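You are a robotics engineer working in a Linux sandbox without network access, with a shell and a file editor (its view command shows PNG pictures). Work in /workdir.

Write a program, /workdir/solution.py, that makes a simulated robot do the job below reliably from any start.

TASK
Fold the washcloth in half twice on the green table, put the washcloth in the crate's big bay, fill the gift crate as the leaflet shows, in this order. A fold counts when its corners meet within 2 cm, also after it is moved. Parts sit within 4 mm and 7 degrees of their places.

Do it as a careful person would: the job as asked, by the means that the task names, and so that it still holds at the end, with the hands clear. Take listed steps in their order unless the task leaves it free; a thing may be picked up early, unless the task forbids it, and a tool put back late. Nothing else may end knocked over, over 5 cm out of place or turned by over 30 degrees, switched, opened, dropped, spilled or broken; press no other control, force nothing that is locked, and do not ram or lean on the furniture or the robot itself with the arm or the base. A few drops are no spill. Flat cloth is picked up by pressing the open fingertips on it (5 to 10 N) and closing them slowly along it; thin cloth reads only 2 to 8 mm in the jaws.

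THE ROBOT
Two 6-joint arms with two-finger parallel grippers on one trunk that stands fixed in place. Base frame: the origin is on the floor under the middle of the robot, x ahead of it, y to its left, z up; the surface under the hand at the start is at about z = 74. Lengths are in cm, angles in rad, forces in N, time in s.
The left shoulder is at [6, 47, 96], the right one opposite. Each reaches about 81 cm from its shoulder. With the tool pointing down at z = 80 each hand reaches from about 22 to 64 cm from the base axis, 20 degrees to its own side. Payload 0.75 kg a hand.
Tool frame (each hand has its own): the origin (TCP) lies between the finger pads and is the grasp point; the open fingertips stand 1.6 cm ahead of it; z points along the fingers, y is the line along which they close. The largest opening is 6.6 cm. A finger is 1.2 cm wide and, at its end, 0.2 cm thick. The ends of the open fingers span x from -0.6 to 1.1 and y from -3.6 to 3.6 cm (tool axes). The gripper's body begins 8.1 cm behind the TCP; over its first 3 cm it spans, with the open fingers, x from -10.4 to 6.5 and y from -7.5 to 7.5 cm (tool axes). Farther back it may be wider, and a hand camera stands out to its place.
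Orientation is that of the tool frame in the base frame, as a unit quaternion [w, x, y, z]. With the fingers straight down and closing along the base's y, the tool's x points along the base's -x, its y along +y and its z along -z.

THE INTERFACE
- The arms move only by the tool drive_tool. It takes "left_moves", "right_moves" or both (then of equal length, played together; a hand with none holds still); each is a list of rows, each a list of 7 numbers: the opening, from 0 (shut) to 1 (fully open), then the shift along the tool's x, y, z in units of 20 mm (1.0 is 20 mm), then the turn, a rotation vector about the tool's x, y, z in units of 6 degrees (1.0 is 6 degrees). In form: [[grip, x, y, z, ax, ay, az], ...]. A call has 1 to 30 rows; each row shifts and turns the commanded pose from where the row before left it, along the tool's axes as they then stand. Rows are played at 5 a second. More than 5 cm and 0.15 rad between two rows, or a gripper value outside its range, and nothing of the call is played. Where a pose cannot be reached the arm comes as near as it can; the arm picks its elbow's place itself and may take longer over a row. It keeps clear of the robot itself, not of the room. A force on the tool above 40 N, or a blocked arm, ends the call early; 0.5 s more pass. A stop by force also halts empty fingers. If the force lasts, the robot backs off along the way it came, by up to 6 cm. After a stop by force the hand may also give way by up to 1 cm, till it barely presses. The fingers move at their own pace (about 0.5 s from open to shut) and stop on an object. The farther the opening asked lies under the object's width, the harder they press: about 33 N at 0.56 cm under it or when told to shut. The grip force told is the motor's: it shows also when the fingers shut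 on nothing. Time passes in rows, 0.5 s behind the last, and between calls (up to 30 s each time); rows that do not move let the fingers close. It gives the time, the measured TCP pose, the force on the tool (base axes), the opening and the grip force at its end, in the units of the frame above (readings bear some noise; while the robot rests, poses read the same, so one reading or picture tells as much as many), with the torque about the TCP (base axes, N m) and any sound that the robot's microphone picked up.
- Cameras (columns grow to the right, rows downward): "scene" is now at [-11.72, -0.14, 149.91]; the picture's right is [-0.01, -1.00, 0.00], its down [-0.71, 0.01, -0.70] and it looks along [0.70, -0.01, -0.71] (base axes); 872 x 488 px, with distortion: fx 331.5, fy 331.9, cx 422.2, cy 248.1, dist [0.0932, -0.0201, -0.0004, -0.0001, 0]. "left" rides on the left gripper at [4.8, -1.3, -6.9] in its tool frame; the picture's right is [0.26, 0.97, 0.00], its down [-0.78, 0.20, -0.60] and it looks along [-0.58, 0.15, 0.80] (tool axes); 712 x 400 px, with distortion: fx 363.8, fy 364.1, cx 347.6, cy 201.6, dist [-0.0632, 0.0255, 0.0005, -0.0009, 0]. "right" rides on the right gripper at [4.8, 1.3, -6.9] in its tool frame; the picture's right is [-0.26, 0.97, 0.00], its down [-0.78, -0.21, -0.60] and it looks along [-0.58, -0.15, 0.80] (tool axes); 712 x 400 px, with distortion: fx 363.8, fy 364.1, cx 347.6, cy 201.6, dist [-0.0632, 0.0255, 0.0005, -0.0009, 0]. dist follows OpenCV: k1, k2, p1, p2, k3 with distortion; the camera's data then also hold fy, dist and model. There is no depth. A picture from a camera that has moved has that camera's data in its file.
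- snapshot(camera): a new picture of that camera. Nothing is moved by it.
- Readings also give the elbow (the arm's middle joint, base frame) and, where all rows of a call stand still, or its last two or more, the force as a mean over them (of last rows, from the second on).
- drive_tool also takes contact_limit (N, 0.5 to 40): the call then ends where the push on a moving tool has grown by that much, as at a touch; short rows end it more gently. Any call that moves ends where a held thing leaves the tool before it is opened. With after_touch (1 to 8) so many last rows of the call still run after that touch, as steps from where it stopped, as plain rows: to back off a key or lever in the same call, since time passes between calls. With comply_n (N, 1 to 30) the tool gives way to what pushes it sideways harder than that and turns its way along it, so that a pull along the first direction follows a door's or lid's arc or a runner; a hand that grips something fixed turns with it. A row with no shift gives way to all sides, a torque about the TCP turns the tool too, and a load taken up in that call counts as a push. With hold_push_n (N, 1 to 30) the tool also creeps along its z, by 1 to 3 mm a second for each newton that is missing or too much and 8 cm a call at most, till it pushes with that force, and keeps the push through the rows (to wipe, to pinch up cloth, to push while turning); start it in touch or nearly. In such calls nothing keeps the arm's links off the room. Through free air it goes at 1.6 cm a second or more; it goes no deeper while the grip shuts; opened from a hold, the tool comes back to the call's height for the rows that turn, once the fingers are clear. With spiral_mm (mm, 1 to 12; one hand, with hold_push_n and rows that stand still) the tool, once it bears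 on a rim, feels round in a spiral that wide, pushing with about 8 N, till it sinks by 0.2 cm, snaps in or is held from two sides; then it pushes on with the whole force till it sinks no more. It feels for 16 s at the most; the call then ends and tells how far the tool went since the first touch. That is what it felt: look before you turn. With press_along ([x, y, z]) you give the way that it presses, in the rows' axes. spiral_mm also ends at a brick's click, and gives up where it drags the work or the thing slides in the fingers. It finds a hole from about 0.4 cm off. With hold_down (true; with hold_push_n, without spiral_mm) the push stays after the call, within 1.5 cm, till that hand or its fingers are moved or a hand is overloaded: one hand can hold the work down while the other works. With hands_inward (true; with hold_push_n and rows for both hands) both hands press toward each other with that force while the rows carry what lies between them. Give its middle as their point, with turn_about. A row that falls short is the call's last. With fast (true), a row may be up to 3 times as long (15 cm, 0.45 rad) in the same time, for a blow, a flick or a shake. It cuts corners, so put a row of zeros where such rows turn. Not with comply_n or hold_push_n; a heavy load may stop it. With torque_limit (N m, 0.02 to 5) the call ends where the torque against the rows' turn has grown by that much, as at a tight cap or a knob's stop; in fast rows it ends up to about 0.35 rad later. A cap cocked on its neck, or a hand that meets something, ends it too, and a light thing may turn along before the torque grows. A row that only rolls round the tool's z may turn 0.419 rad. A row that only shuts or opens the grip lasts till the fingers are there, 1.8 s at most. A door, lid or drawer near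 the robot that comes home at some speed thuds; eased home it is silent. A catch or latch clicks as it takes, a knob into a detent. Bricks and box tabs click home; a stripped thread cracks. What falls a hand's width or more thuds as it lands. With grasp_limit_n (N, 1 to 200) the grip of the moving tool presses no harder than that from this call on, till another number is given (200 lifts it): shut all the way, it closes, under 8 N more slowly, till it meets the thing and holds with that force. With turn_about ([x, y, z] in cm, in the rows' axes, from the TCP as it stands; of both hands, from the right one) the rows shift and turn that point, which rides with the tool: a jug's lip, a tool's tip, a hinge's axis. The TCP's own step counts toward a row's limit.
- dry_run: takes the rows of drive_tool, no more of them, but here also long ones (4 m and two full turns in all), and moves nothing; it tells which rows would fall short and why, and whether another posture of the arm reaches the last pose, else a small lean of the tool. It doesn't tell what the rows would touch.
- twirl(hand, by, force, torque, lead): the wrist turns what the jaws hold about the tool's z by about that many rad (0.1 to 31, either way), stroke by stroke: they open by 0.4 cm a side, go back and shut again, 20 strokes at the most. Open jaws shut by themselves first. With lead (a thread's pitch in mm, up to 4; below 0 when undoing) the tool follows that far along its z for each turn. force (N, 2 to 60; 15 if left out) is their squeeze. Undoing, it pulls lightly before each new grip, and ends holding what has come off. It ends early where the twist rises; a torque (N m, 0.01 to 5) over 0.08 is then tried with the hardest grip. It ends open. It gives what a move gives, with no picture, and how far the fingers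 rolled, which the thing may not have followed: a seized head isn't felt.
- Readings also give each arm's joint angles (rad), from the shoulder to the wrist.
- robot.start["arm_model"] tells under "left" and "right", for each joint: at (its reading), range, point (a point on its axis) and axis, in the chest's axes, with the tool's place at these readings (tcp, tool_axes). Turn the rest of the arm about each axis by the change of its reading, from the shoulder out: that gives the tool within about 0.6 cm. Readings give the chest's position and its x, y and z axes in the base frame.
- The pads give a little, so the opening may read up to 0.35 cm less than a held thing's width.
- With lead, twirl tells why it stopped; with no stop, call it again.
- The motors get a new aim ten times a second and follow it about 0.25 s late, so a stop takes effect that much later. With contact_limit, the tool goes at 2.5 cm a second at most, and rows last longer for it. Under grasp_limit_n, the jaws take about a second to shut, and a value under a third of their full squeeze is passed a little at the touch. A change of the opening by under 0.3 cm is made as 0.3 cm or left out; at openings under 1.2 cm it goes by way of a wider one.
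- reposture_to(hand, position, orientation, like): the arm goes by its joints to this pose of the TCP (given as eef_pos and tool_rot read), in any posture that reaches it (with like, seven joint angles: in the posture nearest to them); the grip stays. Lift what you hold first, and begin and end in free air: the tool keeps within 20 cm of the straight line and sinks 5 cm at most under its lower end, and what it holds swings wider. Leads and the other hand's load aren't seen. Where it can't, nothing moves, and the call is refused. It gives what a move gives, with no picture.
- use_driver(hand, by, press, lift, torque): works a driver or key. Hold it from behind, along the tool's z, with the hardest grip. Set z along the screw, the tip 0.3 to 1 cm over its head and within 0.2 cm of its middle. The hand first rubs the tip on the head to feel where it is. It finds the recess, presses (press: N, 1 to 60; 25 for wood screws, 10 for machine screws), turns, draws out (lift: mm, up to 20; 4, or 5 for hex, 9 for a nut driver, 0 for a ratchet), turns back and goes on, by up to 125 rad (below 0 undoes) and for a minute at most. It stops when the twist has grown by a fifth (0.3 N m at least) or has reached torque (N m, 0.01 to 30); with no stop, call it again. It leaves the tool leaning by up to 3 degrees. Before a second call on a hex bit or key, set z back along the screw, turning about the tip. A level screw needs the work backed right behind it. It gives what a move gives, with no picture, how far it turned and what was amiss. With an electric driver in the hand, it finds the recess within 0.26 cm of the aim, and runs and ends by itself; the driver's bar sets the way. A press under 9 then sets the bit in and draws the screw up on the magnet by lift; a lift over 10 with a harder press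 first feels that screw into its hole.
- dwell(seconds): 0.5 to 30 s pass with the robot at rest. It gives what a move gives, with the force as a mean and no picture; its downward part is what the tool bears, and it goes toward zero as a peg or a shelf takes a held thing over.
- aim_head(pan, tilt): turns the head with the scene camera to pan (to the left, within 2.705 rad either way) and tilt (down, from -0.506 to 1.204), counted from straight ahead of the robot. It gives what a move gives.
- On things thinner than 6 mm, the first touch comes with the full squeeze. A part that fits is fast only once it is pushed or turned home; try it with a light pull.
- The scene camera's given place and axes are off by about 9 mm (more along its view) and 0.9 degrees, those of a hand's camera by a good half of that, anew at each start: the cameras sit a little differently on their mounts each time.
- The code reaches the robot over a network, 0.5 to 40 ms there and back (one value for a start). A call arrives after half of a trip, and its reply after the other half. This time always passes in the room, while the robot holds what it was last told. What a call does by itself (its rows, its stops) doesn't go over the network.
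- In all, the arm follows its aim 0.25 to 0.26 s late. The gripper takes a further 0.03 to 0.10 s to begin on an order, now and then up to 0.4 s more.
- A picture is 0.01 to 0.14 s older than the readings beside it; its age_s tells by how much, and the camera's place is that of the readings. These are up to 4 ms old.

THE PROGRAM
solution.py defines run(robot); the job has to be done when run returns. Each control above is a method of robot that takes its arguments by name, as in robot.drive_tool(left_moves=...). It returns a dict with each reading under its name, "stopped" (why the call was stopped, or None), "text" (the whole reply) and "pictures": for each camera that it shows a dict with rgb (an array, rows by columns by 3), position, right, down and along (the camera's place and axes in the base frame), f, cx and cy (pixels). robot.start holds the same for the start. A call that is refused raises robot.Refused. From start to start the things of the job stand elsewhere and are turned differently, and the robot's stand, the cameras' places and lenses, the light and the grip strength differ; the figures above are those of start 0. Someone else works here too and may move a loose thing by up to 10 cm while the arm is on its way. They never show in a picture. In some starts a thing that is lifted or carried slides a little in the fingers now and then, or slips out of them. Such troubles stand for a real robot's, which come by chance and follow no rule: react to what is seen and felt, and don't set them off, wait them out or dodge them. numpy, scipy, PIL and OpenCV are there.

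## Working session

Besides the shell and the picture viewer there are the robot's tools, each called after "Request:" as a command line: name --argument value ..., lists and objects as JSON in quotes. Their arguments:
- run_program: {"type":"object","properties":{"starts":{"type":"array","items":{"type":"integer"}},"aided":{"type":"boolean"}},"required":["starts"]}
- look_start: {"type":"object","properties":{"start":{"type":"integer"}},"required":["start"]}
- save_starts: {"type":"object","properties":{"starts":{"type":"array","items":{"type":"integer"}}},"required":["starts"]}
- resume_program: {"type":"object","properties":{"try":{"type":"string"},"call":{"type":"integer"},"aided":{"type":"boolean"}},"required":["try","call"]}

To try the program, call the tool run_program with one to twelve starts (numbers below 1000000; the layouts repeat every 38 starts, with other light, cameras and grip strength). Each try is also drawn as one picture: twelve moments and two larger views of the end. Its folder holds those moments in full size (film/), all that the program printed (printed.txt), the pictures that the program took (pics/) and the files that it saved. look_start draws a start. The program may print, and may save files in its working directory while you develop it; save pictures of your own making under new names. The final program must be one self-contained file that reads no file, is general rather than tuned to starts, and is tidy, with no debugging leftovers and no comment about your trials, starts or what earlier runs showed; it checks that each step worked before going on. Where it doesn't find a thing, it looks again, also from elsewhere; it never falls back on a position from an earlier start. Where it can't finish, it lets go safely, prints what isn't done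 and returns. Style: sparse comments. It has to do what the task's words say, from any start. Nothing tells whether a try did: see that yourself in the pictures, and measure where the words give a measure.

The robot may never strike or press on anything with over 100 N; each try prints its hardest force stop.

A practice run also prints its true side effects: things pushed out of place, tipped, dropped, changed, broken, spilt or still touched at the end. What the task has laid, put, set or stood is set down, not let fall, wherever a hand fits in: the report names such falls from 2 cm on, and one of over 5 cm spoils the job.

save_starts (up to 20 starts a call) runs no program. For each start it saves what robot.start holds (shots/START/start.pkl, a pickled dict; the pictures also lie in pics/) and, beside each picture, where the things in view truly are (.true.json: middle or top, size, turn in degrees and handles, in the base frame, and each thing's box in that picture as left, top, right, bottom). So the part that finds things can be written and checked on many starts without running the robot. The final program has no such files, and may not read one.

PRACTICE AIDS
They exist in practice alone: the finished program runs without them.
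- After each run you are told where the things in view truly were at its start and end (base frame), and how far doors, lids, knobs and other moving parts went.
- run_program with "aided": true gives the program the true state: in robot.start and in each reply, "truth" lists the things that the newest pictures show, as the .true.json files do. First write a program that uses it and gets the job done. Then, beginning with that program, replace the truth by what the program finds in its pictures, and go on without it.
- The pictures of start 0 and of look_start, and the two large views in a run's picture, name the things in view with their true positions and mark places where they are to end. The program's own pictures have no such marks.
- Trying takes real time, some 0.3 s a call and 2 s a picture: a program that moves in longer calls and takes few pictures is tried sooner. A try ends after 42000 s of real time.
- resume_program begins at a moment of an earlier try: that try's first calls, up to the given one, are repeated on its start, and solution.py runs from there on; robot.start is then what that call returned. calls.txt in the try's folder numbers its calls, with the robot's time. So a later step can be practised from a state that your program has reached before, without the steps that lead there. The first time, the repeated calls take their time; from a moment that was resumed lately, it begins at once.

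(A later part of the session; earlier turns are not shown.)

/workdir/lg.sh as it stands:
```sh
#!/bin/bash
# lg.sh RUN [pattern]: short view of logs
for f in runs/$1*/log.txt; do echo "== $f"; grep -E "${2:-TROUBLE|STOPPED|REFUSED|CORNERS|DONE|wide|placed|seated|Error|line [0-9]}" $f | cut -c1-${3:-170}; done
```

View /workdir/tmp/m.png

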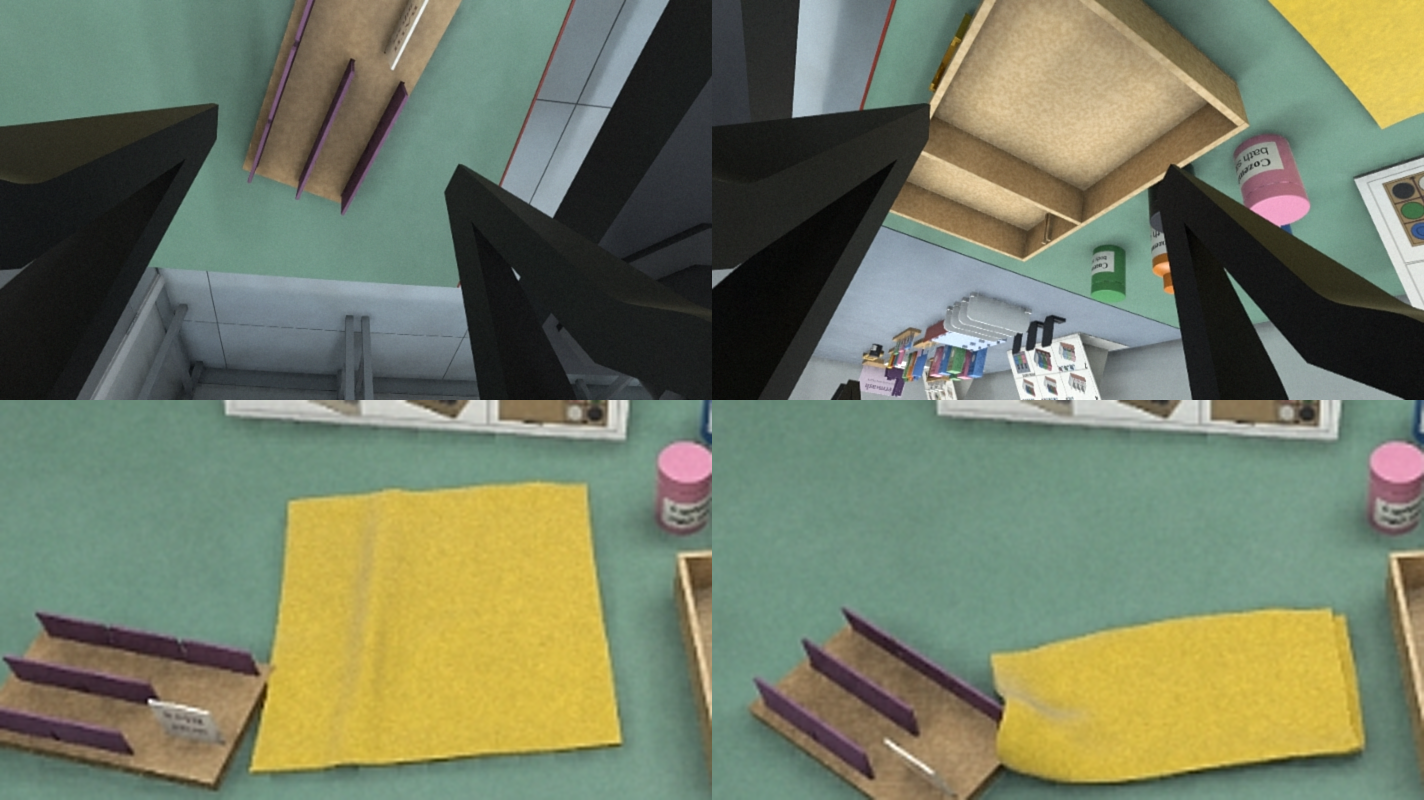

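```bash
cd /workdir && cat t48.py t65.py; python3 t65.py | tail -60
```

```text
import glob,re,numpy as np,sys
np.set_printoptions(precision=1,suppress=True,linewidth=200)
for f in sorted(glob.glob('runs/*/log.txt')):
    if f[5:8]<(sys.argv[1] if len(sys.argv)>1 else '0'): continue
    t=open(f).read(); g=lambda k:[np.array(m.split(),float).reshape(4,3) for m in re.findall(r'CORNERS '+k+r' \[([^\]]*)\]',t)]
    if not g('before fold_first') or not g('before fold_second'): continue
    C0=g('before fold_first')[0][:,:2]; d=C0-C0.mean(0); o=[np.argmax(d@k) for k in ((-1,1),(-1,1*1),(1,-1),(1,1))]
    o=[np.argmax(d@k) for k in ((-1,1),(1,1),(1,-1),(-1,-1))]
    C=g('before fold_second')[-1][o,:2]; y=(C[0]+C[1]-C[2]-C[3]); y/=np.linalg.norm(y); R=np.array([(y[1],-y[0]),y])
    mx=lambda C:round(float(np.linalg.norm(C[:,None,:2]-C[:,:2],axis=2).max()),2)
    s=f[5:18]+' strip '+str(R@(C[1]-C[0]))+str(R@(C[2]-C[3]))
    for k in ('before stow','end'):
        if g(k): C=g(k)[-1][o]; s+=f' |{k[-4:]} '+' '.join(str((R if k!='end' else np.eye(2))@(c-C[0])[:2]) for c in C[1:])+f' {mx(C)}'
    print(s,' off',re.findall(r'off middle \[([^\]]*)\]',t))
import glob,re,numpy as np,sys
np.set_printoptions(precision=1,suppress=True,linewidth=200)
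for f in sorted(glob.glob('runs/*/log.txt')):
    if f[5:8]<'075': continue
    t=open(f).read(); g=lambda k:[np.array(m.split(),float).reshape(4,3) for m in re.findall(r'CORNERS '+k+r' \[([^\]]*)\]',t)]
    if not g('before fold_first') or not g('before stow'): continue
    C0=g('before fold_first')[0][:,:2]; d=C0-C0.mean(0); o=[np.argmax(d@k) for k in ((-1,1),(1,1),(1,-1),(-1,-1))]
    S=g('before fold_second')[-1][o,:2]; y=(S[0]+S[1]-S[2]-S[3]); y/=np.linalg.norm(y); R=np.array([(y[1],-y[0]),y])
    C=g('before stow')[-1][o,:2]
    cr=re.findall(r'(\d+) crease high (\S+)',t); n=int(cr[-1][0]); calls=[l.split() for l in open(f.replace('log','calls'))]
    calls=[c for c in calls if c[0].isdigit()]
    seq=''.join('s' if c[3]=='snapshot' else 'r' if c[3].startswith('rep') else '%.1f '%(float(c[1])-float(p[1])) for p,c in zip(calls,calls[1:]) if n<int(c[0])<=n+13)
    dr=re.findall(r'drawn \[([^\]]*)\] (.*)',t)[0]; w=re.findall(r'lifted None \((\S+)\)\n',t)[0]
    print(f[5:17],'3-2',R@(C[2]-C[1]),'4-1',R@(C[3]-C[0]),'slid',R@(C[0]-S[0]),'dr',dr[0].split()[1],dr[0].split()[5],'ac',dr[1].split()[3:],w,[c[1] for c in cr],seq.split('ss')[0])
075_start119 3-2 [0. 0.] 4-1 [ 0.5 -0.2] slid [ 0.3 -4.1] dr 2.12 -0.02 ac ['15.43'] 0.60 ['-0.69', '-0.24'] 1.5 0.9 s1.1 s2.3 s2.1 5.2 
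075_start125 3-2 [-0.8  0.3] 4-1 [-0.8 -0.1] slid [ 0.5 -8.8] dr 2.71 -0.02 ac ['15.51'] 0.58 ['-0.23'] 1.4 0.9 s1.1 s2.2 s2.0 5.4 
075_start135 3-2 [-0.2  0.1] 4-1 [0.2 0.1] slid [ 1.  -8.1] dr 2.45 -0.05 ac ['15.36'] 0.65 ['-0.65', '-0.38'] 1.4 1.0 s2.2 s2.0 5.2 
075_start80/ 3-2 [-1.1  0.7] 4-1 [ 0.3 -0.4] slid [0.2 0.7] dr -0.2 -0.01 ac ['15.16'] 0.64 ['-0.64', '-0.38'] s1.0 s2.2 s2.1 4.8 
080_start38/ 3-2 [-0.8  0.9] 4-1 [0.1 0.3] slid [ 0.6 -7.3] dr 2.56 -0.05 ac [] 0.68 ['-0.60', '-0.59', '-0.50'] 1.5 0.9 s2.2 2.0 5.5 
080_start39/ 3-2 [-1.3  0.3] 4-1 [-0.4 -0. ] slid [ 0.7 -6.3] dr 2.18 -0.04 ac [] 0.67 ['-0.59', '-0.45'] 1.5 0.9 s2.3 1.9 4.8 
080_start48/ 3-2 [1.1 0.7] 4-1 [2.3 0.9] slid [ 1.3 -2.9] dr 4.97 -0.12 ac [] 0.70 ['-1.70', '-1.36', '-0.54'] 2.0 6.0 
080_start65/ 3-2 [-0.3 -0.2] 4-1 [-1.7 -0.1] slid [ 1.2 -3.9] dr 2.31 -0.03 ac [] 0.70 ['-0.19'] 1.5 0.9 s1.0 s2.3 2.0 5.7 
081_start48/ 3-2 [ 0.4 -1.2] 4-1 [ 0.5 -0.3] slid [ 1.9 -3.7] dr 4.33 -0.06 ac [] 0.59 ['-0.25'] 1.4 1.0 s1.1 s2.1 6.0 
081_start58/ 3-2 [-0.4  0.1] 4-1 [ 0.5 -0.7] slid [ 0.3 -6.4] dr 1.95 -0.03 ac [] 0.65 ['-0.41'] 1.5 0.9 s1.0 s2.2 1.9 4.8 
081_start65/ 3-2 [-0.6  0.2] 4-1 [-0.1 -0. ] slid [ 0.6 -8.1] dr 2.1 -0.03 ac [] 0.61 ['-0.50', '-0.46'] s2.2 1.9 5.2 
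085_start38/ 3-2 [-0.5 -0.3] 4-1 [-0.2 -0.2] slid [ 0.5 -6. ] dr 2.18 -0.04 ac [] 0.65 ['-0.49'] 1.4 1.0 s1.0 s2.2 2.0 4.7 
085_start39/ 3-2 [-0.5  0.3] 4-1 [-0.1  0.2] slid [ 1.  -6.2] dr 2.79 -0.04 ac [] 0.63 ['-0.72', '-0.58', '-0.40'] 1.5 0.9 s2.0 5.8 
085_start41/ 3-2 [-0.6  0.3] 4-1 [-0.2 -0.1] slid [0.  0.7] dr -0.14 -0. ac [] 0.63 ['-0.69', '-0.37'] 1.4 1.0 s1.1 s2.2 1.9 4.4 
085_start46/ 3-2 [ 0.1 -0.4] 4-1 [ 0.5 -0.3] slid [ 0.8 -7.7] dr 2.44 -0.02 ac [] 0.64 ['-0.87', '-0.38'] 1.4 0.9 s2.2 2.0 5.5 
085_start52/ 3-2 [-0.5 -0.4] 4-1 [-1.   0.5] slid [ 0.9 -8.7] dr 2.07 -0.05 ac [] 0.84 ['0.17'] 1.5 1.9 4.4 
087_start39/ 3-2 [-0.1 -0. ] 4-1 [-0.2  0.6] slid [ 1.1 -5.6] dr 2.72 -0.04 ac ['0.42'] 0.85 ['-0.06'] 1.4 1.0 s1.0 s2.1 5.7 
087_start45/ 3-2 [-0.3 -0.2] 4-1 [ 0.7 -1.1] slid [ 0.4 -7.3] dr 2.41 -0.01 ac ['0.30'] 0.62 ['-0.41'] 1.5 0.9 s1.1 s2.3 1.9 5.2 
087_start52/ 3-2 [-0.2  0.1] 4-1 [ 0.8 -0.8] slid [ 0.4 -7.2] dr 2.23 -0.03 ac ['0.18'] 0.65 ['-0.34'] 1.5 0.9 s1.1 s2.3 2.4 5.0 
087_start58/ 3-2 [ 0.7 -0.9] 4-1 [0.2 0.3] slid [ 0.6 -3.9] dr 2.06 -0.01 ac ['0.58'] 0.88 ['0.25'] 1.5 1.9 4.8 
087_start60/ 3-2 [ 0.1 -0.1] 4-1 [-2.8 -7.5] slid [ 0.1 -0.3] dr -0.18 -0.01 ac ['0.48'] 1.12 ['0.55'] 1.5 1.9 4.3 
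087_start71/ 3-2 [ 0.2 -2. ] 4-1 [-0.2 -0.6] slid [ 1.3 -7.2] dr 2.48 -0.04 ac ['0.28'] 0.60 ['-1.11', '-0.43'] 1.5 1.0 s1.1 s2.1 5.8 
088_start45/ 3-2 [-0.2  0. ] 4-1 [ 0.7 -0.6] slid [ 0.4 -8.4] dr 1.9 -0.02 ac ['0.21'] 0.62 ['-0.57', '-0.43'] 1.5 0.9 s2.2 s2.0 4.9 
088_start47/ 3-2 [-0.2 -0. ] 4-1 [ 0.7 -1.1] slid [ 0.2 -6.1] dr 2.08 -0.03 ac ['0.33'] 0.61 ['-0.47'] 1.5 1.0 s1.2 s2.3 s2.1 5.2 
088_start52/ 3-2 [-0.3 -0.2] 4-1 [-0.4  0.2] slid [ 0.9 -7.3] dr 2.36 -0.05 ac ['0.40'] 0.67 ['-0.30'] 1.5 1.0 s1.1 s2.3 s2.2 5.3 
088_start53/ 3-2 [ 0.4 -1.4] 4-1 [ 0.2 -1.1] slid [ 0.9 -8.3] dr 2.45 -0.03 ac ['0.45'] 0.65 ['-0.57', '-0.31'] 1.5 1.0 s1.1 
088_start60/ 3-2 [ 0.  -0.1] 4-1 [ 0.9 -0.9] slid [-0.   0.6] dr -0.06 -0. ac ['0.31'] 0.64 ['-0.43'] 1.4 1.0 s1.0 s2.3 s2.0 4.5 
088_start71/ 3-2 [-0.5  0.2] 4-1 [-0.3  0. ] slid [ 1.1 -5.7] dr 2.62 -0.05 ac ['0.21'] 0.62 ['-0.78', '-0.39'] 1.5 0.9 s1.1 s2.3 s2.1 5.6 
091_start53/ 3-2 [ 0.2 -0.7] 4-1 [ 0.7 -0.8] slid [ 0.6 -5.8] dr 2.45 -0.04 ac ['0.42'] 0.60 ['-0.46'] 1.4 1.0 s1.3 s2.3 1.9 5.6 
091_start56/ 3-2 [-0.2  0.1] 4-1 [-1.3  0. ] slid [ 0.2 -1.4] dr 2.62 -0.01 ac ['0.44'] 0.62 ['-0.93', '-0.43'] 1.4 0.9 s2.2 2.1 5.7 
091_start61/ 3-2 [-0.4 -0. ] 4-1 [ 0.4 -1.1] slid [-0.  -6.5] dr 1.75 -0.01 ac ['0.10'] 0.63 ['-0.42'] 1.5 0.9 s1.1 s2.3 1.9 5.2 
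091_start68/ 3-2 [ 0.9 -0.8] 4-1 [ 0.1 -0. ] slid [ 1.4 -7.5] dr 1.78 -0.04 ac ['0.61'] 0.63 ['-0.29'] 1.5 0.9 s1.0 s2.3 1.9 5.4 
091_start71/ 3-2 [ 0.1 -0.5] 4-1 [ 0.3 -0.3] slid [ 0.9 -5.1] dr 2.36 -0.02 ac ['0.43'] 0.64 ['-0.99', '-0.37'] 1.5 0.9 s2.3 1.9 5.4 
091_start75/ 3-2 [ 0.  -0.7] 4-1 [ 0.9 -0.8] slid [ 0.9 -7.3] dr 2.32 -0.03 ac ['0.16'] 0.60 ['-0.48'] 1.5 0.9 s1.1 s2.3 1.9 5.2 
094_start77/ 3-2 [ 0.4 -0.6] 4-1 [ 0.9 -0.9] slid [ 0.6 -6.4] dr 2.12 -0.02 ac ['0.36'] 0.62 ['-0.44'] 1.5 1.0 s2.2 1.9 4.8 
094_start78/ 3-2 [-0.1 -0.2] 4-1 [-0.5 -0.1] slid [-0.1  0.9] dr -0.11 -0. ac ['0.44'] 0.74 ['-0.67', '-0.33'] 1.4 1.0 s1.0 s2.2 2.0 4.7 
094_start79/ 3-2 [-0.3  0. ] 4-1 [-0.2  0.8] slid [0.5 0.6] dr -0.26 -0.02 ac ['0.40'] 0.77 ['0.09'] 1.5 0.9 s1.1 s2.2 2.0 4.4 
094_start82/ 3-2 [ 0.1 -0.5] 4-1 [0.4 0.1] slid [ 0.1 -0.5] dr -0.37 -0. ac ['0.36'] 0.77 ['0.26'] 1.5 2.0 4.0 
094_start83/ 3-2 [-0.2  0.1] 4-1 [ 0.6 -0.4] slid [ 0.7 -7.3] dr 2.32 -0.03 ac ['0.09'] 0.61 ['-0.67', '-0.32'] 1.7 0.9 s1.1 s2.3 1.9 5.3 
094_start84/ 3-2 [ 0.  -0.3] 4-1 [ 0.1 -0.3] slid [ 1. -8.] dr 2.43 -0.04 ac ['0.38'] 0.60 ['-0.82', '-0.43'] 1.4 1.0 s2.3 1.9 5.6 
094_start88/ 3-2 [ 0.  -0.7] 4-1 [-0.   0.5] slid [ 1.  -8.5] dr 2.29 -0.05 ac ['0.43'] 0.90 ['0.15'] 1.5 2.0 4.4 
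094_start96/ 3-2 [-0.1 -0.2] 4-1 [ 0.4 -0.1] slid [ 1.  -4.4] dr 2.62 -0.04 ac ['0.34'] 0.59 ['-0.57', '-0.37'] 1.5 0.9 s1.1 s2.2 2.0 5.7 
095_start100 3-2 [ 0.  -0.6] 4-1 [ 0.  -0.4] slid [ 0.8 -6.8] dr 2.49 -0.03 ac ['0.48'] 0.61 ['-0.54', '-0.27'] 1.4 0.9 s1.1 s2.2 1.9 5.6 
095_start102 3-2 [-0.3  0.2] 4-1 [ 0.9 -0.5] slid [0.1 0.2] dr -0.4 -0.02 ac ['0.18'] 0.59 ['-0.42'] 1.4 1.0 s1.0 s2.3 1.9 4.6 
095_start103 3-2 [ 0.4 -0.2] 4-1 [ 0.4 -0.2] slid [ 0.3 -3.6] dr 2.65 -0.04 ac ['0.43'] 0.67 ['-0.50', '-0.41'] 1.5 0.9 s1.1 s2.2 1.9 5.4 
095_start114 3-2 [-0.4 -0.8] 4-1 [-0.3  0.1] slid [ 0.6 -7.3] dr 1.91 -0.04 ac ['0.37'] 0.86 ['0.12'] 1.5 1.9 4.5 
095_start118 3-2 [-0.3 -0.7] 4-1 [ 0.6 -1.1] slid [0.2 0.1] dr -0.49 -0.02 ac ['0.36'] 0.58 ['-0.47'] 0.9 s1.1 s2.3 2.0 4.6 
095_start128 3-2 [-0.4 -0.3] 4-1 [-0.2 -0.3] slid [ 0.3 -4.4] dr 2.02 -0.02 ac ['0.35'] 0.61 ['-0.43'] 1.4 1.0 s1.0 s2.3 1.9 5.6 
095_start85/ 3-2 [-0.7  0.1] 4-1 [-0.3 -0.1] slid [ 1.3 -8.4] dr 1.93 -0.05 ac ['0.23'] 0.62 ['-0.39'] 1.4 1.0 s2.2 2.0 4.8 
095_start86/ 3-2 [-1.   1.6] 4-1 [-0.6  0.2] slid [ 0.2 -2.1] dr 4.64 -0.09 ac ['-0.99'] 0.71 ['-2.07', '-1.09', '0.15'] 1.5 1.9 5.1 
095_start95/ 3-2 [-0.1 -0.9] 4-1 [ 0.6 -1.1] slid [ 0.9 -8.3] dr 1.97 -0.03 ac ['0.24'] 0.59 ['-0.41'] 1.5 0.9 s2.3 1.9 5.0 
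095_start98/ 3-2 [-0.4  0.2] 4-1 [-0.1 -0.1] slid [-0.1  1.1] dr -0.06 -0. ac ['0.31'] 0.67 ['-0.51', '-0.27'] 1.4 1.0 s1.0 s2.3 1.9 5.0 
```

```bash
cd /workdir && python3 t48.py 085 | cut -c1-175
```

```text
085_start38/l strip [0.7 1.1][0.5 1.3] |stow [0.7 1.1] [0.2 0.8] [-0.2 -0.2] 1.58 |end [0.3 0. ] [-0.1  0. ] [-0.4 -1. ] 1.22  off ['-0.05  0.33']
085_start39/l strip [0.9 1.2][0.7 1.2] |stow [1.  1.1] [0.5 1.4] [-0.1  0.2] 1.49 |end [ 1.3 -0.5] [ 1.1 -0.4] [ 0.8 -1.7] 1.88  off ['0.15 0.12']
085_start41/l strip [0.8 1. ][0.5 1.2] |stow [0.7 1. ] [0.1 1.3] [-0.2 -0.1] 1.43 |end [0.3 1.1] [-0.1  1.1] [-0.4  0.1] 1.22  off ['0.12 0.58']
085_start46/l strip [1.1 1.1][0.9 1.1] |stow [1.2 1.1] [1.3 0.7] [ 0.5 -0.3] 1.63 |end [1.1 0. ] [ 1.4 -0.2] [ 0.4 -1.1] 1.41  off ['0.15 0.51']
085_start52/l strip [0.7 1.3][0.7 1.4] |stow [0.8 1.3] [0.3 1. ] [-1.   0.5] 1.97 |end [0.7 0.4] [ 0.4 -0.5] [-1.  -1.1] 2.27  off ['-0.02  0.2 ']
087_start39/l strip [0.7 1.3][0.6 1.2] |stow [0.7 1.3] [0.6 1.3] [-0.2  0.6] 1.53 |end [0.7 0.5] [0.9 0.2] [ 0.3 -0.3] 0.92  off ['0.13 0.47']
087_start45/l strip [0.7 1.2][0.1 1.3] |stow [0.7 0.9] [0.4 0.7] [ 0.7 -1.1] 2.0 |end [1. 0.] [ 0.9 -0.1] [ 1.2 -1.4] 1.84  off ['-0.03  0.24']
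087_start52/l strip [1.3 0.9][0.2 0.9] |stow [1.2 0.6] [1.  0.7] [ 0.8 -0.8] 1.6 |end [ 0.3 -0.4] [ 0.2 -0.2] [-0.2 -1.5] 1.51  off ['-0.11  0.12']
087_start58/l strip [-0.1  1.5][-0.   1.6] |stow [-0.1  1.5] [0.6 0.6] [0.2 0.3] 1.5 |end [-0.6  1.3] [0.1 0.7] [-0.1  0.4] 1.43  off ['0.13 0.05']
087_start60/l strip [-0.8  1.9][0.7 2.1] |stow [-0.8  2. ] [-0.7  1.9] [-2.8 -7.5] 9.71 |end [0.4 0.9] [0.6 0.9] [0.1 0.8] 1.08  off ['0.08 0.26']
087_start71/l strip [0.3 1.6][0.5 1.7] |stow [0.3 1.6] [ 0.5 -0.4] [-0.2 -0.6] 2.21 |end [-0.3  0. ] [-0.4 -0.9] [-1.8 -0.9] 2.01  off ['0.18 0.47']
088_start45/l strip [1.  0.8][0.  0.8] |stow [0.9 0.9] [0.7 0.9] [ 0.7 -0.6] 1.51 |end [0.7 0.4] [0.7 0.6] [ 0.8 -0.7] 1.3  off ['0.04 0.4 ']
088_start47/l strip [0.7 0.8][-0.4  0.9] |stow [0.6 0.6] [0.4 0.6] [ 0.7 -1.1] 1.73 |end [0.3 0. ] [0.1 0. ] [ 0.5 -1.1] 1.21  off ['0.14 0.07']
088_start52/l strip [0.7 1.1][0.6 1.2] |stow [0.6 1.1] [0.3 1. ] [-0.4  0.2] 1.36 |end [0.4 0. ] [0.2 0. ] [-0.3 -0.7] 0.99  off ['0.04 0.15']
088_start53/l strip [0.6 1.2][0.7 1.1] |stow [0.5 1.2] [ 0.9 -0.3] [ 0.2 -1.1] 2.3 |end [0.5 0. ] [ 0.5 -0.6] [-0.3 -1.4] 1.61  off ['-0.2   0.17']
088_start60/l strip [0.7 0.8][-0.1  0.9] |stow [0.7 0.8] [0.7 0.7] [ 0.9 -0.9] 1.71 |end [0.6 0. ] [0.8 0. ] [ 1.  -1.4] 1.72  off ['0.09 0.24']
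088_start71/l strip [0.4 1.2][0.3 1.3] |stow [0.4 1.2] [-0.1  1.4] [-0.3  0. ] 1.41 |end [-0.2 -0.6] [-0.7 -0.1] [-1.  -1.3] 1.64  off ['0.24 0.39']
091_start53/l strip [0.9 1. ][0.6 1.1] |stow [0.8 1. ] [1.  0.3] [ 0.7 -0.8] 1.8 |end [0.4 0. ] [ 0.6 -0.5] [ 0.4 -1.7] 1.75  off ['-0.06  0.05']
091_start56/l strip [0.5 1.2][0.5 1.3] |stow [0.5 1.2] [0.3 1.3] [-1.3  0. ] 2.16 |end [0.6 0.5] [0.3 0.7] [-0.5 -0.3] 1.36  off ['0.07 0.15']
091_start61/l strip [1.1 0.6][0.4 0.8] |stow [1.  0.5] [0.6 0.5] [ 0.4 -1.1] 1.71 |end [1.  0.1] [0.7 0.3] [ 0.5 -1.3] 1.61  off ['0.2  0.18']
091_start68/l strip [0.8 1.3][0.5 1.3] |stow [0.6 1.3] [1.4 0.5] [ 0.1 -0. ] 1.52 |end [0.7 0.2] [ 1.7 -0.3] [ 1.3 -1. ] 1.73  off ['0.3  0.24']
091_start71/l strip [0.7 1.1][0.4 1.3] |stow [0.6 1.1] [0.8 0.6] [ 0.3 -0.3] 1.51 |end [0.3 0.4] [0.7 0.1] [ 0.8 -1.1] 1.58  off ['0.16 0.36']
091_start75/l strip [1.2 0.9][0.6 1.1] |stow [1.2 0.9] [1.2 0.2] [ 0.9 -0.8] 1.73 |end [1. 0.] [ 1.3 -0.2] [ 1.1 -1.4] 1.78  off ['0.14 0.12']
094_start77/l strip [1.  0.8][0.6 1. ] |stow [0.9 0.8] [1.3 0.2] [ 0.9 -0.9] 1.7 |end [1.  0.1] [ 1.3 -0.6] [ 1.4 -2. ] 2.44  off ['0.36 0.11']
094_start78/l strip [0.6 1.2][0.5 1.4] |stow [0.6 1.2] [0.5 1. ] [-0.5 -0.1] 1.7 |end [-0.4  0. ] [-0.4 -0.2] [-0.8 -1.2] 1.44  off ['0.09 0.36']
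094_start79/l strip [0.8 1.3][0.5 1.4] |stow [0.8 1.3] [0.5 1.3] [-0.2  0.8] 1.53 |end [0.7 0.5] [ 0.6 -0.8] [ 0.4 -1.1] 1.63  off ['0.02 0.37']
094_start82/l strip [1.  0.9][0.7 1.5] |stow [0.9 1. ] [1.  0.5] [0.4 0.1] 1.35 |end [ 0.4 -0.3] [ 0.4 -1.3] [ 0.2 -1.6] 1.61  off ['-0.04  0.25']
094_start83/l strip [1.1 0.9][0.4 1.1] |stow [1.  0.9] [0.8 1. ] [ 0.6 -0.4] 1.41 |end [0.7 1.2] [0.6 1.3] [0.3 0. ] 1.43  off ['0.07 0.35']
094_start84/l strip [0.7 1.1][0.6 1.3] |stow [0.8 1.1] [0.8 0.8] [ 0.1 -0.3] 1.57 |end [0.9 0. ] [ 0.9 -0.1] [ 0.8 -1.1] 1.36  off ['0.19 0.38']
094_start88/l strip [0.8 1.2][0.6 1.5] |stow [0.8 1.3] [0.8 0.6] [-0.   0.5] 1.53 |end [0.5 0.6] [0.5 0.1] [ 0.  -0.2] 0.94  off ['0.04 0.01']
094_start96/l strip [1.  1.1][0.8 1.3] |stow [1.  1.1] [0.9 0.9] [ 0.4 -0.1] 1.49 |end [0.8 0.1] [ 0.9 -0.1] [ 0.5 -0.8] 0.95  off ['0.06 0.2 ']
095_start100/ strip [0.7 1.1][0.7 1.3] |stow [0.6 1.2] [0.6 0.6] [ 0.  -0.4] 1.71 |end [0.5 0.1] [ 0.3 -0.3] [-0.4 -1.3] 1.66  off ['0.26 0.2 ']
095_start102/ strip [1.1 1. ][0.5 1.2] |stow [1.2 0.9] [0.9 1.1] [ 0.9 -0.5] 1.6 |end [0.8 0. ] [0.7 0. ] [ 0.2 -1.1] 1.25  off ['0.01 0.12']
095_start103/ strip [0.6 1.1][0.5 1.4] |stow [0.6 1.2] [1. 1.] [ 0.4 -0.2] 1.41 |end [0.2 0.1] [0.2 0.1] [ 0.1 -1. ] 1.1  off ['-0.    0.28']
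095_start114/ strip [0.8 1.2][0.6 1.4] |stow [0.9 1.2] [0.5 0.4] [-0.3  0.1] 1.63 |end [0.7 0.1] [ 0.3 -0.5] [-0.6 -1.1] 1.77  off ['-0.03  0.12']
095_start118/ strip [1.  0.8][0.4 1.1] |stow [1.  0.8] [0.7 0.1] [ 0.6 -1.1] 1.94 |end [0.7 0. ] [ 0.4 -0.4] [ 0.4 -1.9] 1.94  off ['0.33 0.15']
095_start128/ strip [0.8 1. ][0.6 1.1] |stow [0.7 0.9] [0.3 0.6] [-0.2 -0.3] 1.5 |end [0.8 0.5] [1.  0.3] [ 1.  -1.1] 1.61  off ['0.14 0.06']
095_start85/l strip [1.1 1. ][0.4 1.2] |stow [1.  0.9] [0.3 1. ] [-0.3 -0.1] 1.64 |end [0.5 0. ] [ 0.3 -0.3] [-0.3 -0.9] 1.2  off ['0.28 0.12']
095_start86/l strip [2.7 1.3][0.4 1.2] |stow [0.7 0.1] [-0.3  1.7] [-0.6  0.2] 1.92 |end [ 0.7 -1.3] [-0.2  0. ] [-1.6 -0.8] 2.35  off ['0.26 0.36']
095_start95/l strip [1.1 0.8][0.5 1. ] |stow [1.1 0.8] [ 1.  -0.1] [ 0.6 -1.1] 1.96 |end [0.9 0. ] [ 1.1 -0.5] [ 0.8 -1.7] 1.88  off ['0.31 0.33']
095_start98/l strip [0.8 0.9][0.5 1.1] |stow [0.8 0.9] [0.4 1.1] [-0.1 -0.1] 1.35 |end [0.6 0. ] [0.3 0. ] [ 0.  -1.1] 1.25  off ['0.31 0.11']
```

```bash
cd /workdir; cat lab2.py m35.py
```

```text
def rel(job,tag,T=None,look=True):
    if look: job.world.look()
    t=job.body.robot.truth.get('washcloth',[{}])[0]; C=np.array(t.get('own_corners',np.zeros((4,3))))
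    C=apply(inv(job.world.place('crate') if T is None else T),C); D=C[:,None]-C
    C=C[np.argsort(C[:,2])] if tag.startswith('!') else C
    note('REL',tag,C[0],'top',C[1]-C[0],'3rd',C[2]-C[0],'2nd',C[3]-C[0],'xy',np.linalg.norm(D[...,:2],axis=2).max(),'3d',np.linalg.norm(D,axis=2).max(),'w',job.right.width)
    return C
def fold2(self,outline,pts,dx=0.4):
    arm = self.right
    T, Q = squared(outline)
    row = Q[:, 0].max() - 6.7
    (right, _), (_, left), middle = ends(Q, row), ends(Q, row - 3, 2.5), np.mean(ends(Q, row + 4))
    pinch, lean, drawn = self.second_plan(T, row, right, middle)
    if self.pinch({arm: pinch}, outline, 5.4, 0.9, 7, 0.53) and not self.sweep({arm: fold_way(drawn, row, right, middle, lean)[:1]}):
        T = T @ followed(Q, apply(inv(T), self.outline(outline[0, 2] - TABLE, bare=True)))
        stop = 2 * middle - right - 4.65
        note('frame',row,right,middle,left,stop); rel(self,'start',T,False)
        for dy,h,roll,look in pts:
            self.sweep({arm:[edge_pose(T,row+dx,stop+dy,h,roll,lean)]})
            if look:
                Q = apply(inv(T), self.outline(1.2, bare=True))
                crease, end = ends(Q[Q[:, 1] < middle + 4], row + 0.5, 2)[0], ends(Q, row - 3, 2.5)[1]
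                note('crease',(dy,h),crease-middle,end-left,'net',crease-middle-end+left); rel(self,'at',T,False)
    self.release(arm, 5.0, 1); rel(self,'released',T)
    self.park(); Q=apply(inv(T),self.outline(1.2,bare=True)); rel(self,'parked',T,False)
    note('crease after',ends(Q,row+.5,2),ends(Q,row-3,2.5),ends(Q,row+4,1.5))
def stow2(self, outline, pts, side=-0.6, wide=6.4):
    arm, world = self.right, self.world
    T, Q = squared(outline); crate=world.place('crate'); lean=5
    pinch = crease_pinch(T, 0, ends(Q, 0)[0], lean)
    rel(self,'before',None,False)
    if not self.pinch({arm: pinch}, outline, 6.5, 1.6, 7, 0.7): return note('missed')
    rel(self,'pinched')
    for x,y,h,roll in pts:
        self.sweep({arm:[edge_pose(crate,x,y,h,roll,lean)]}); rel(self,f'y{y} h{h}')
    self.release(arm, wide, side); rel(self,'released')
def square(self, ys, x=2.5, h=0.9, lean=-15):
    arm, crate = self.right, self.world.place('crate')
    P=lambda y,h,l=lean: crate@tip_pose(vec(x,y,h),facing(90,l))
    arm.opening=5.5
    self.travel({arm:P(ys[0]+1,7.5)}); self.body.settle({arm:P(ys[0]+1,7.5)},.2)
    self.sweep({arm:[P(ys[0],4),P(ys[0],h)]},.8); rel(self,'down')
    for y in ys[1:]:
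        self.sweep({arm:[P(y,h)]},.4); rel(self,f'push {y}')
    self.sweep({arm:[P(ys[-1]-1,h+.3),P(ys[-1]-1,8)]},1); rel(self,'up')
    self.park(); rel(self,'end')
def stow3(self, outline, opening=6.5, bunch=1.6, heights=(.6,.8), rolls=(8,12), push=7, end_roll=8, ys=(6.4,)):
    arm, world = self.right, self.world
    T, Q = squared(outline); crate=world.place('crate'); lean=5
    pinch = edge_pinch(T, 0, ends(Q, 0)[0], lean, opening, bunch, heights, rolls)
    rel(self,'before',None,False)
    if not self.pinch({arm: pinch}, outline, opening, bunch, push, 0.7): return note('missed')
    rel(self,'pinched')
    P=lambda y,h,roll:edge_pose(crate,1.4,y,h,roll,lean)
    self.sweep({arm:[P(22,7.3,10),P(14.1,7.3,5),P(11,5.6,5)]})
    note('lag',ends(apply(inv(crate), self.outline(5.2)), 7, 3)[1]); rel(self,'rim',None,False)
    self.sweep({arm:[P(8.5,4.3,5)]},1.0)
    for y in ys: self.sweep({arm:[P(y,1.9,end_roll)]},1.0); rel(self,f'y{y}')
    self.release(arm, 6.4, -1); rel(self,'released')
def stow4(self, pts, x=1.0, pinch_rolls=(12,28)):
    arm, world = self.right, self.world
    outline=self.outline(1.3); T, Q = squared(outline); crate=world.place('crate'); lean=5
    pinch = edge_pinch(T, 0, ends(Q, 0)[0], lean, 6.5, 1.6, (.6,.4), pinch_rolls)
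    rel(self,'before',None,False)
    if not self.pinch({arm: pinch}, outline, 6.5, 1.6, 7, 0.7): return note('missed')
    rel(self,'pinched')
    for y,h,roll in pts:
        U=edge_pose(crate,x,y,h,roll,lean); note('fits',self.fits(arm,[U],1.5),arm.joints(U))
        self.sweep({arm:[U]},1.2); rel(self,f'y{y} h{h} r{roll}')
    self.release(arm, 6.4, -1); rel(self,'released')
def order4(job):
    C0=np.array(job.body.robot.truth['washcloth'][0]['own_corners'])[:,:2]; d=C0-C0.mean(0)
    return [np.argmax(d@k) for k in ((-1,1),(1,1),(1,-1),(-1,-1))]
@guarded
def run(robot):
    job=Job(robot); rl=job.release; lo=job.lay_over; ol=job.outline; o=order4(job)
    def release(arm,w,s):
        if w>6: rel(job,'held')
        rl(arm,w,s)
    def lay_over(T,row,middle):
        def outline(*a,**k):
            P=ol(*a,**k); Q=apply(inv(T),P); C=apply(inv(T),np.array(robot.truth['washcloth'][0]['own_corners'])[o])
            note('LO tip',apply(inv(T),apply(job.right.tool(),1.6*Z)),'crease',ends(Q[Q[:, 1] < middle + 4], row - 1, 4)[0] - middle,'left',ends(Q, row - 3, 2.5)[1],'true',C[:2,1],C[2],C[3])
            return P
        job.outline=outline; lo(T,row,middle); outline(1.2,bare=True); job.outline=ol
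    job.release=release; job.lay_over=lay_over
    do_steps(job,last=1); rel(job,'end',None,False)
```

```bash
cd /workdir && grep -l "LO tip" runs/*/log.txt | wc -l; for r in 088_start45 088_start47 088_start53 088_start71 087_start71 085_start46 085_start39; do ./lg.sh $r "LO tip|pinch None|lifted" 200 | sed -n '1p;4,13p' | grep -v "pinch None ((.*1\.[2-6]"; done
```

```text
6
== runs/088_start45/log.txt
048 pinch None (([-0.56  0.55 -0.1 ] 0.77))
050 lifted None (0.62)
054 LO tip [1.42 8.04 4.54] crease -0.57 left 15.15 true [14.52 15.32] [6.24 8.02 7.3 ] [4.55 5.71 3.5 ]
056 LO tip [1.47 8.69 4.55] crease -0.43 left 15.17 true [14.52 15.32] [6.24 8.72 7.3 ] [4.55 6.41 3.5 ]
059 LO tip [1.52 9.98 2.67] crease -0.13 left 15.42 true [14.82 15.62] [ 5.94 10.92  5.8 ] [5.05 7.52 2.6 ]
061 LO tip [ 1.64 10.4   2.76] crease 0.18 left 15.48 true [14.92 15.72] [ 6.04 11.32  6.  ] [5.14 8.02 2.6 ]
076 lifted None (1.30)
== runs/088_start47/log.txt
046 pinch None (([-0.48  0.05 -0.17] 0.73))
048 lifted None (0.61)
052 LO tip [1.75 8.04 4.94] crease -0.47 left 15.04 true [14.79 15.42] [7.3  7.72 7.3 ] [5.21 5.22 3.1 ]
055 LO tip [1.79 9.25 2.7 ] crease -0.42 left 15.04 true [14.79 15.52] [ 6.88 10.4   5.8 ] [5.96 6.36 2.6 ]
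057 LO tip [ 1.85 10.08  2.65] crease 0.36 left 15.79 true [15.5  16.22] [ 6.95 11.21  5.7 ] [6.02 7.16 2.6 ]
059 LO tip [ 1.77 10.4   2.62] crease 0.62 left 15.85 true [15.6  16.22] [ 6.83 11.5   5.8 ] [5.91 7.46 2.6 ]
072 lifted None (1.24)
== runs/088_start53/log.txt
048 pinch None (([-0.64  0.05 -0.16] 0.72))
050 lifted None (0.65)
054 LO tip [2.   8.03 4.62] crease -0.57 left 15.39 true [14.42 15.58] [7.15 8.14 7.6 ] [4.85 5.93 3.  ]
056 LO tip [1.98 8.59 4.54] crease -0.31 left 15.39 true [14.42 15.58] [7.2  8.74 7.5 ] [4.9  6.53 3.  ]
059 LO tip [1.98 9.9  2.67] crease -0.07 left 15.54 true [14.73 15.88] [ 6.95 10.57  5.8 ] [5.07 7.31 2.5 ]
061 LO tip [ 2.01 10.88  2.63] crease 0.78 left 16.39 true [15.74 17.  ] [ 6.94 11.67  5.8 ] [5.26 8.4  2.5 ]
062 LO tip [ 2.01 10.88  2.63] crease 0.78 left 16.39 true [15.74 17.  ] [ 6.84 11.68  5.8 ] [5.26 8.4  2.5 ]
077 lifted None (1.30)
== runs/088_start71/log.txt
055 pinch None (([-0.82  0.03 -0.12] 0.72))
057 lifted None (0.62)
061 LO tip [1.7  7.98 4.59] crease -0.78 left 15.32 true [14.77 15.84] [6.48 7.23 7.1 ] [4.2  5.96 3.1 ]
063 LO tip [1.68 8.76 4.63] crease -0.39 left 15.32 true [14.77 15.84] [6.42 7.94 7.2 ] [4.24 6.66 3.1 ]
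066 LO tip [1.79 9.96 2.62] crease -0.27 left 15.39 true [14.86 15.94] [6.42 9.74 5.5 ] [4.38 7.35 2.5 ]
068 LO tip [ 1.8  10.65  2.62] crease 0.37 left 16.02 true [15.56 16.64] [ 6.36 10.45  5.6 ] [4.52 8.05 2.5 ]
070 LO tip [ 1.6  11.33  2.75] crease 0.77 left 16.22 true [15.77 16.85] [ 6.1  11.16  5.7 ] [4.36 8.76 2.5 ]
084 lifted None (1.08)
== runs/087_start71/log.txt
054 pinch None (([-0.72  0.18 -0.45] 0.76))
056 lifted None (0.60)
080 lifted None (1.16)
== runs/085_start46/log.txt
048 pinch None (([-0.19 -0.09 -0.21] 0.80))
050 lifted None (0.64)
075 lifted None (1.36)
== runs/085_start39/log.txt
047 pinch None (([-0.8   0.33 -0.07] 0.70))
049 lifted None (0.63)
072 pinch None (([-0.86  1.17  0.36] 1.07))
074 lifted None (1.04)
```

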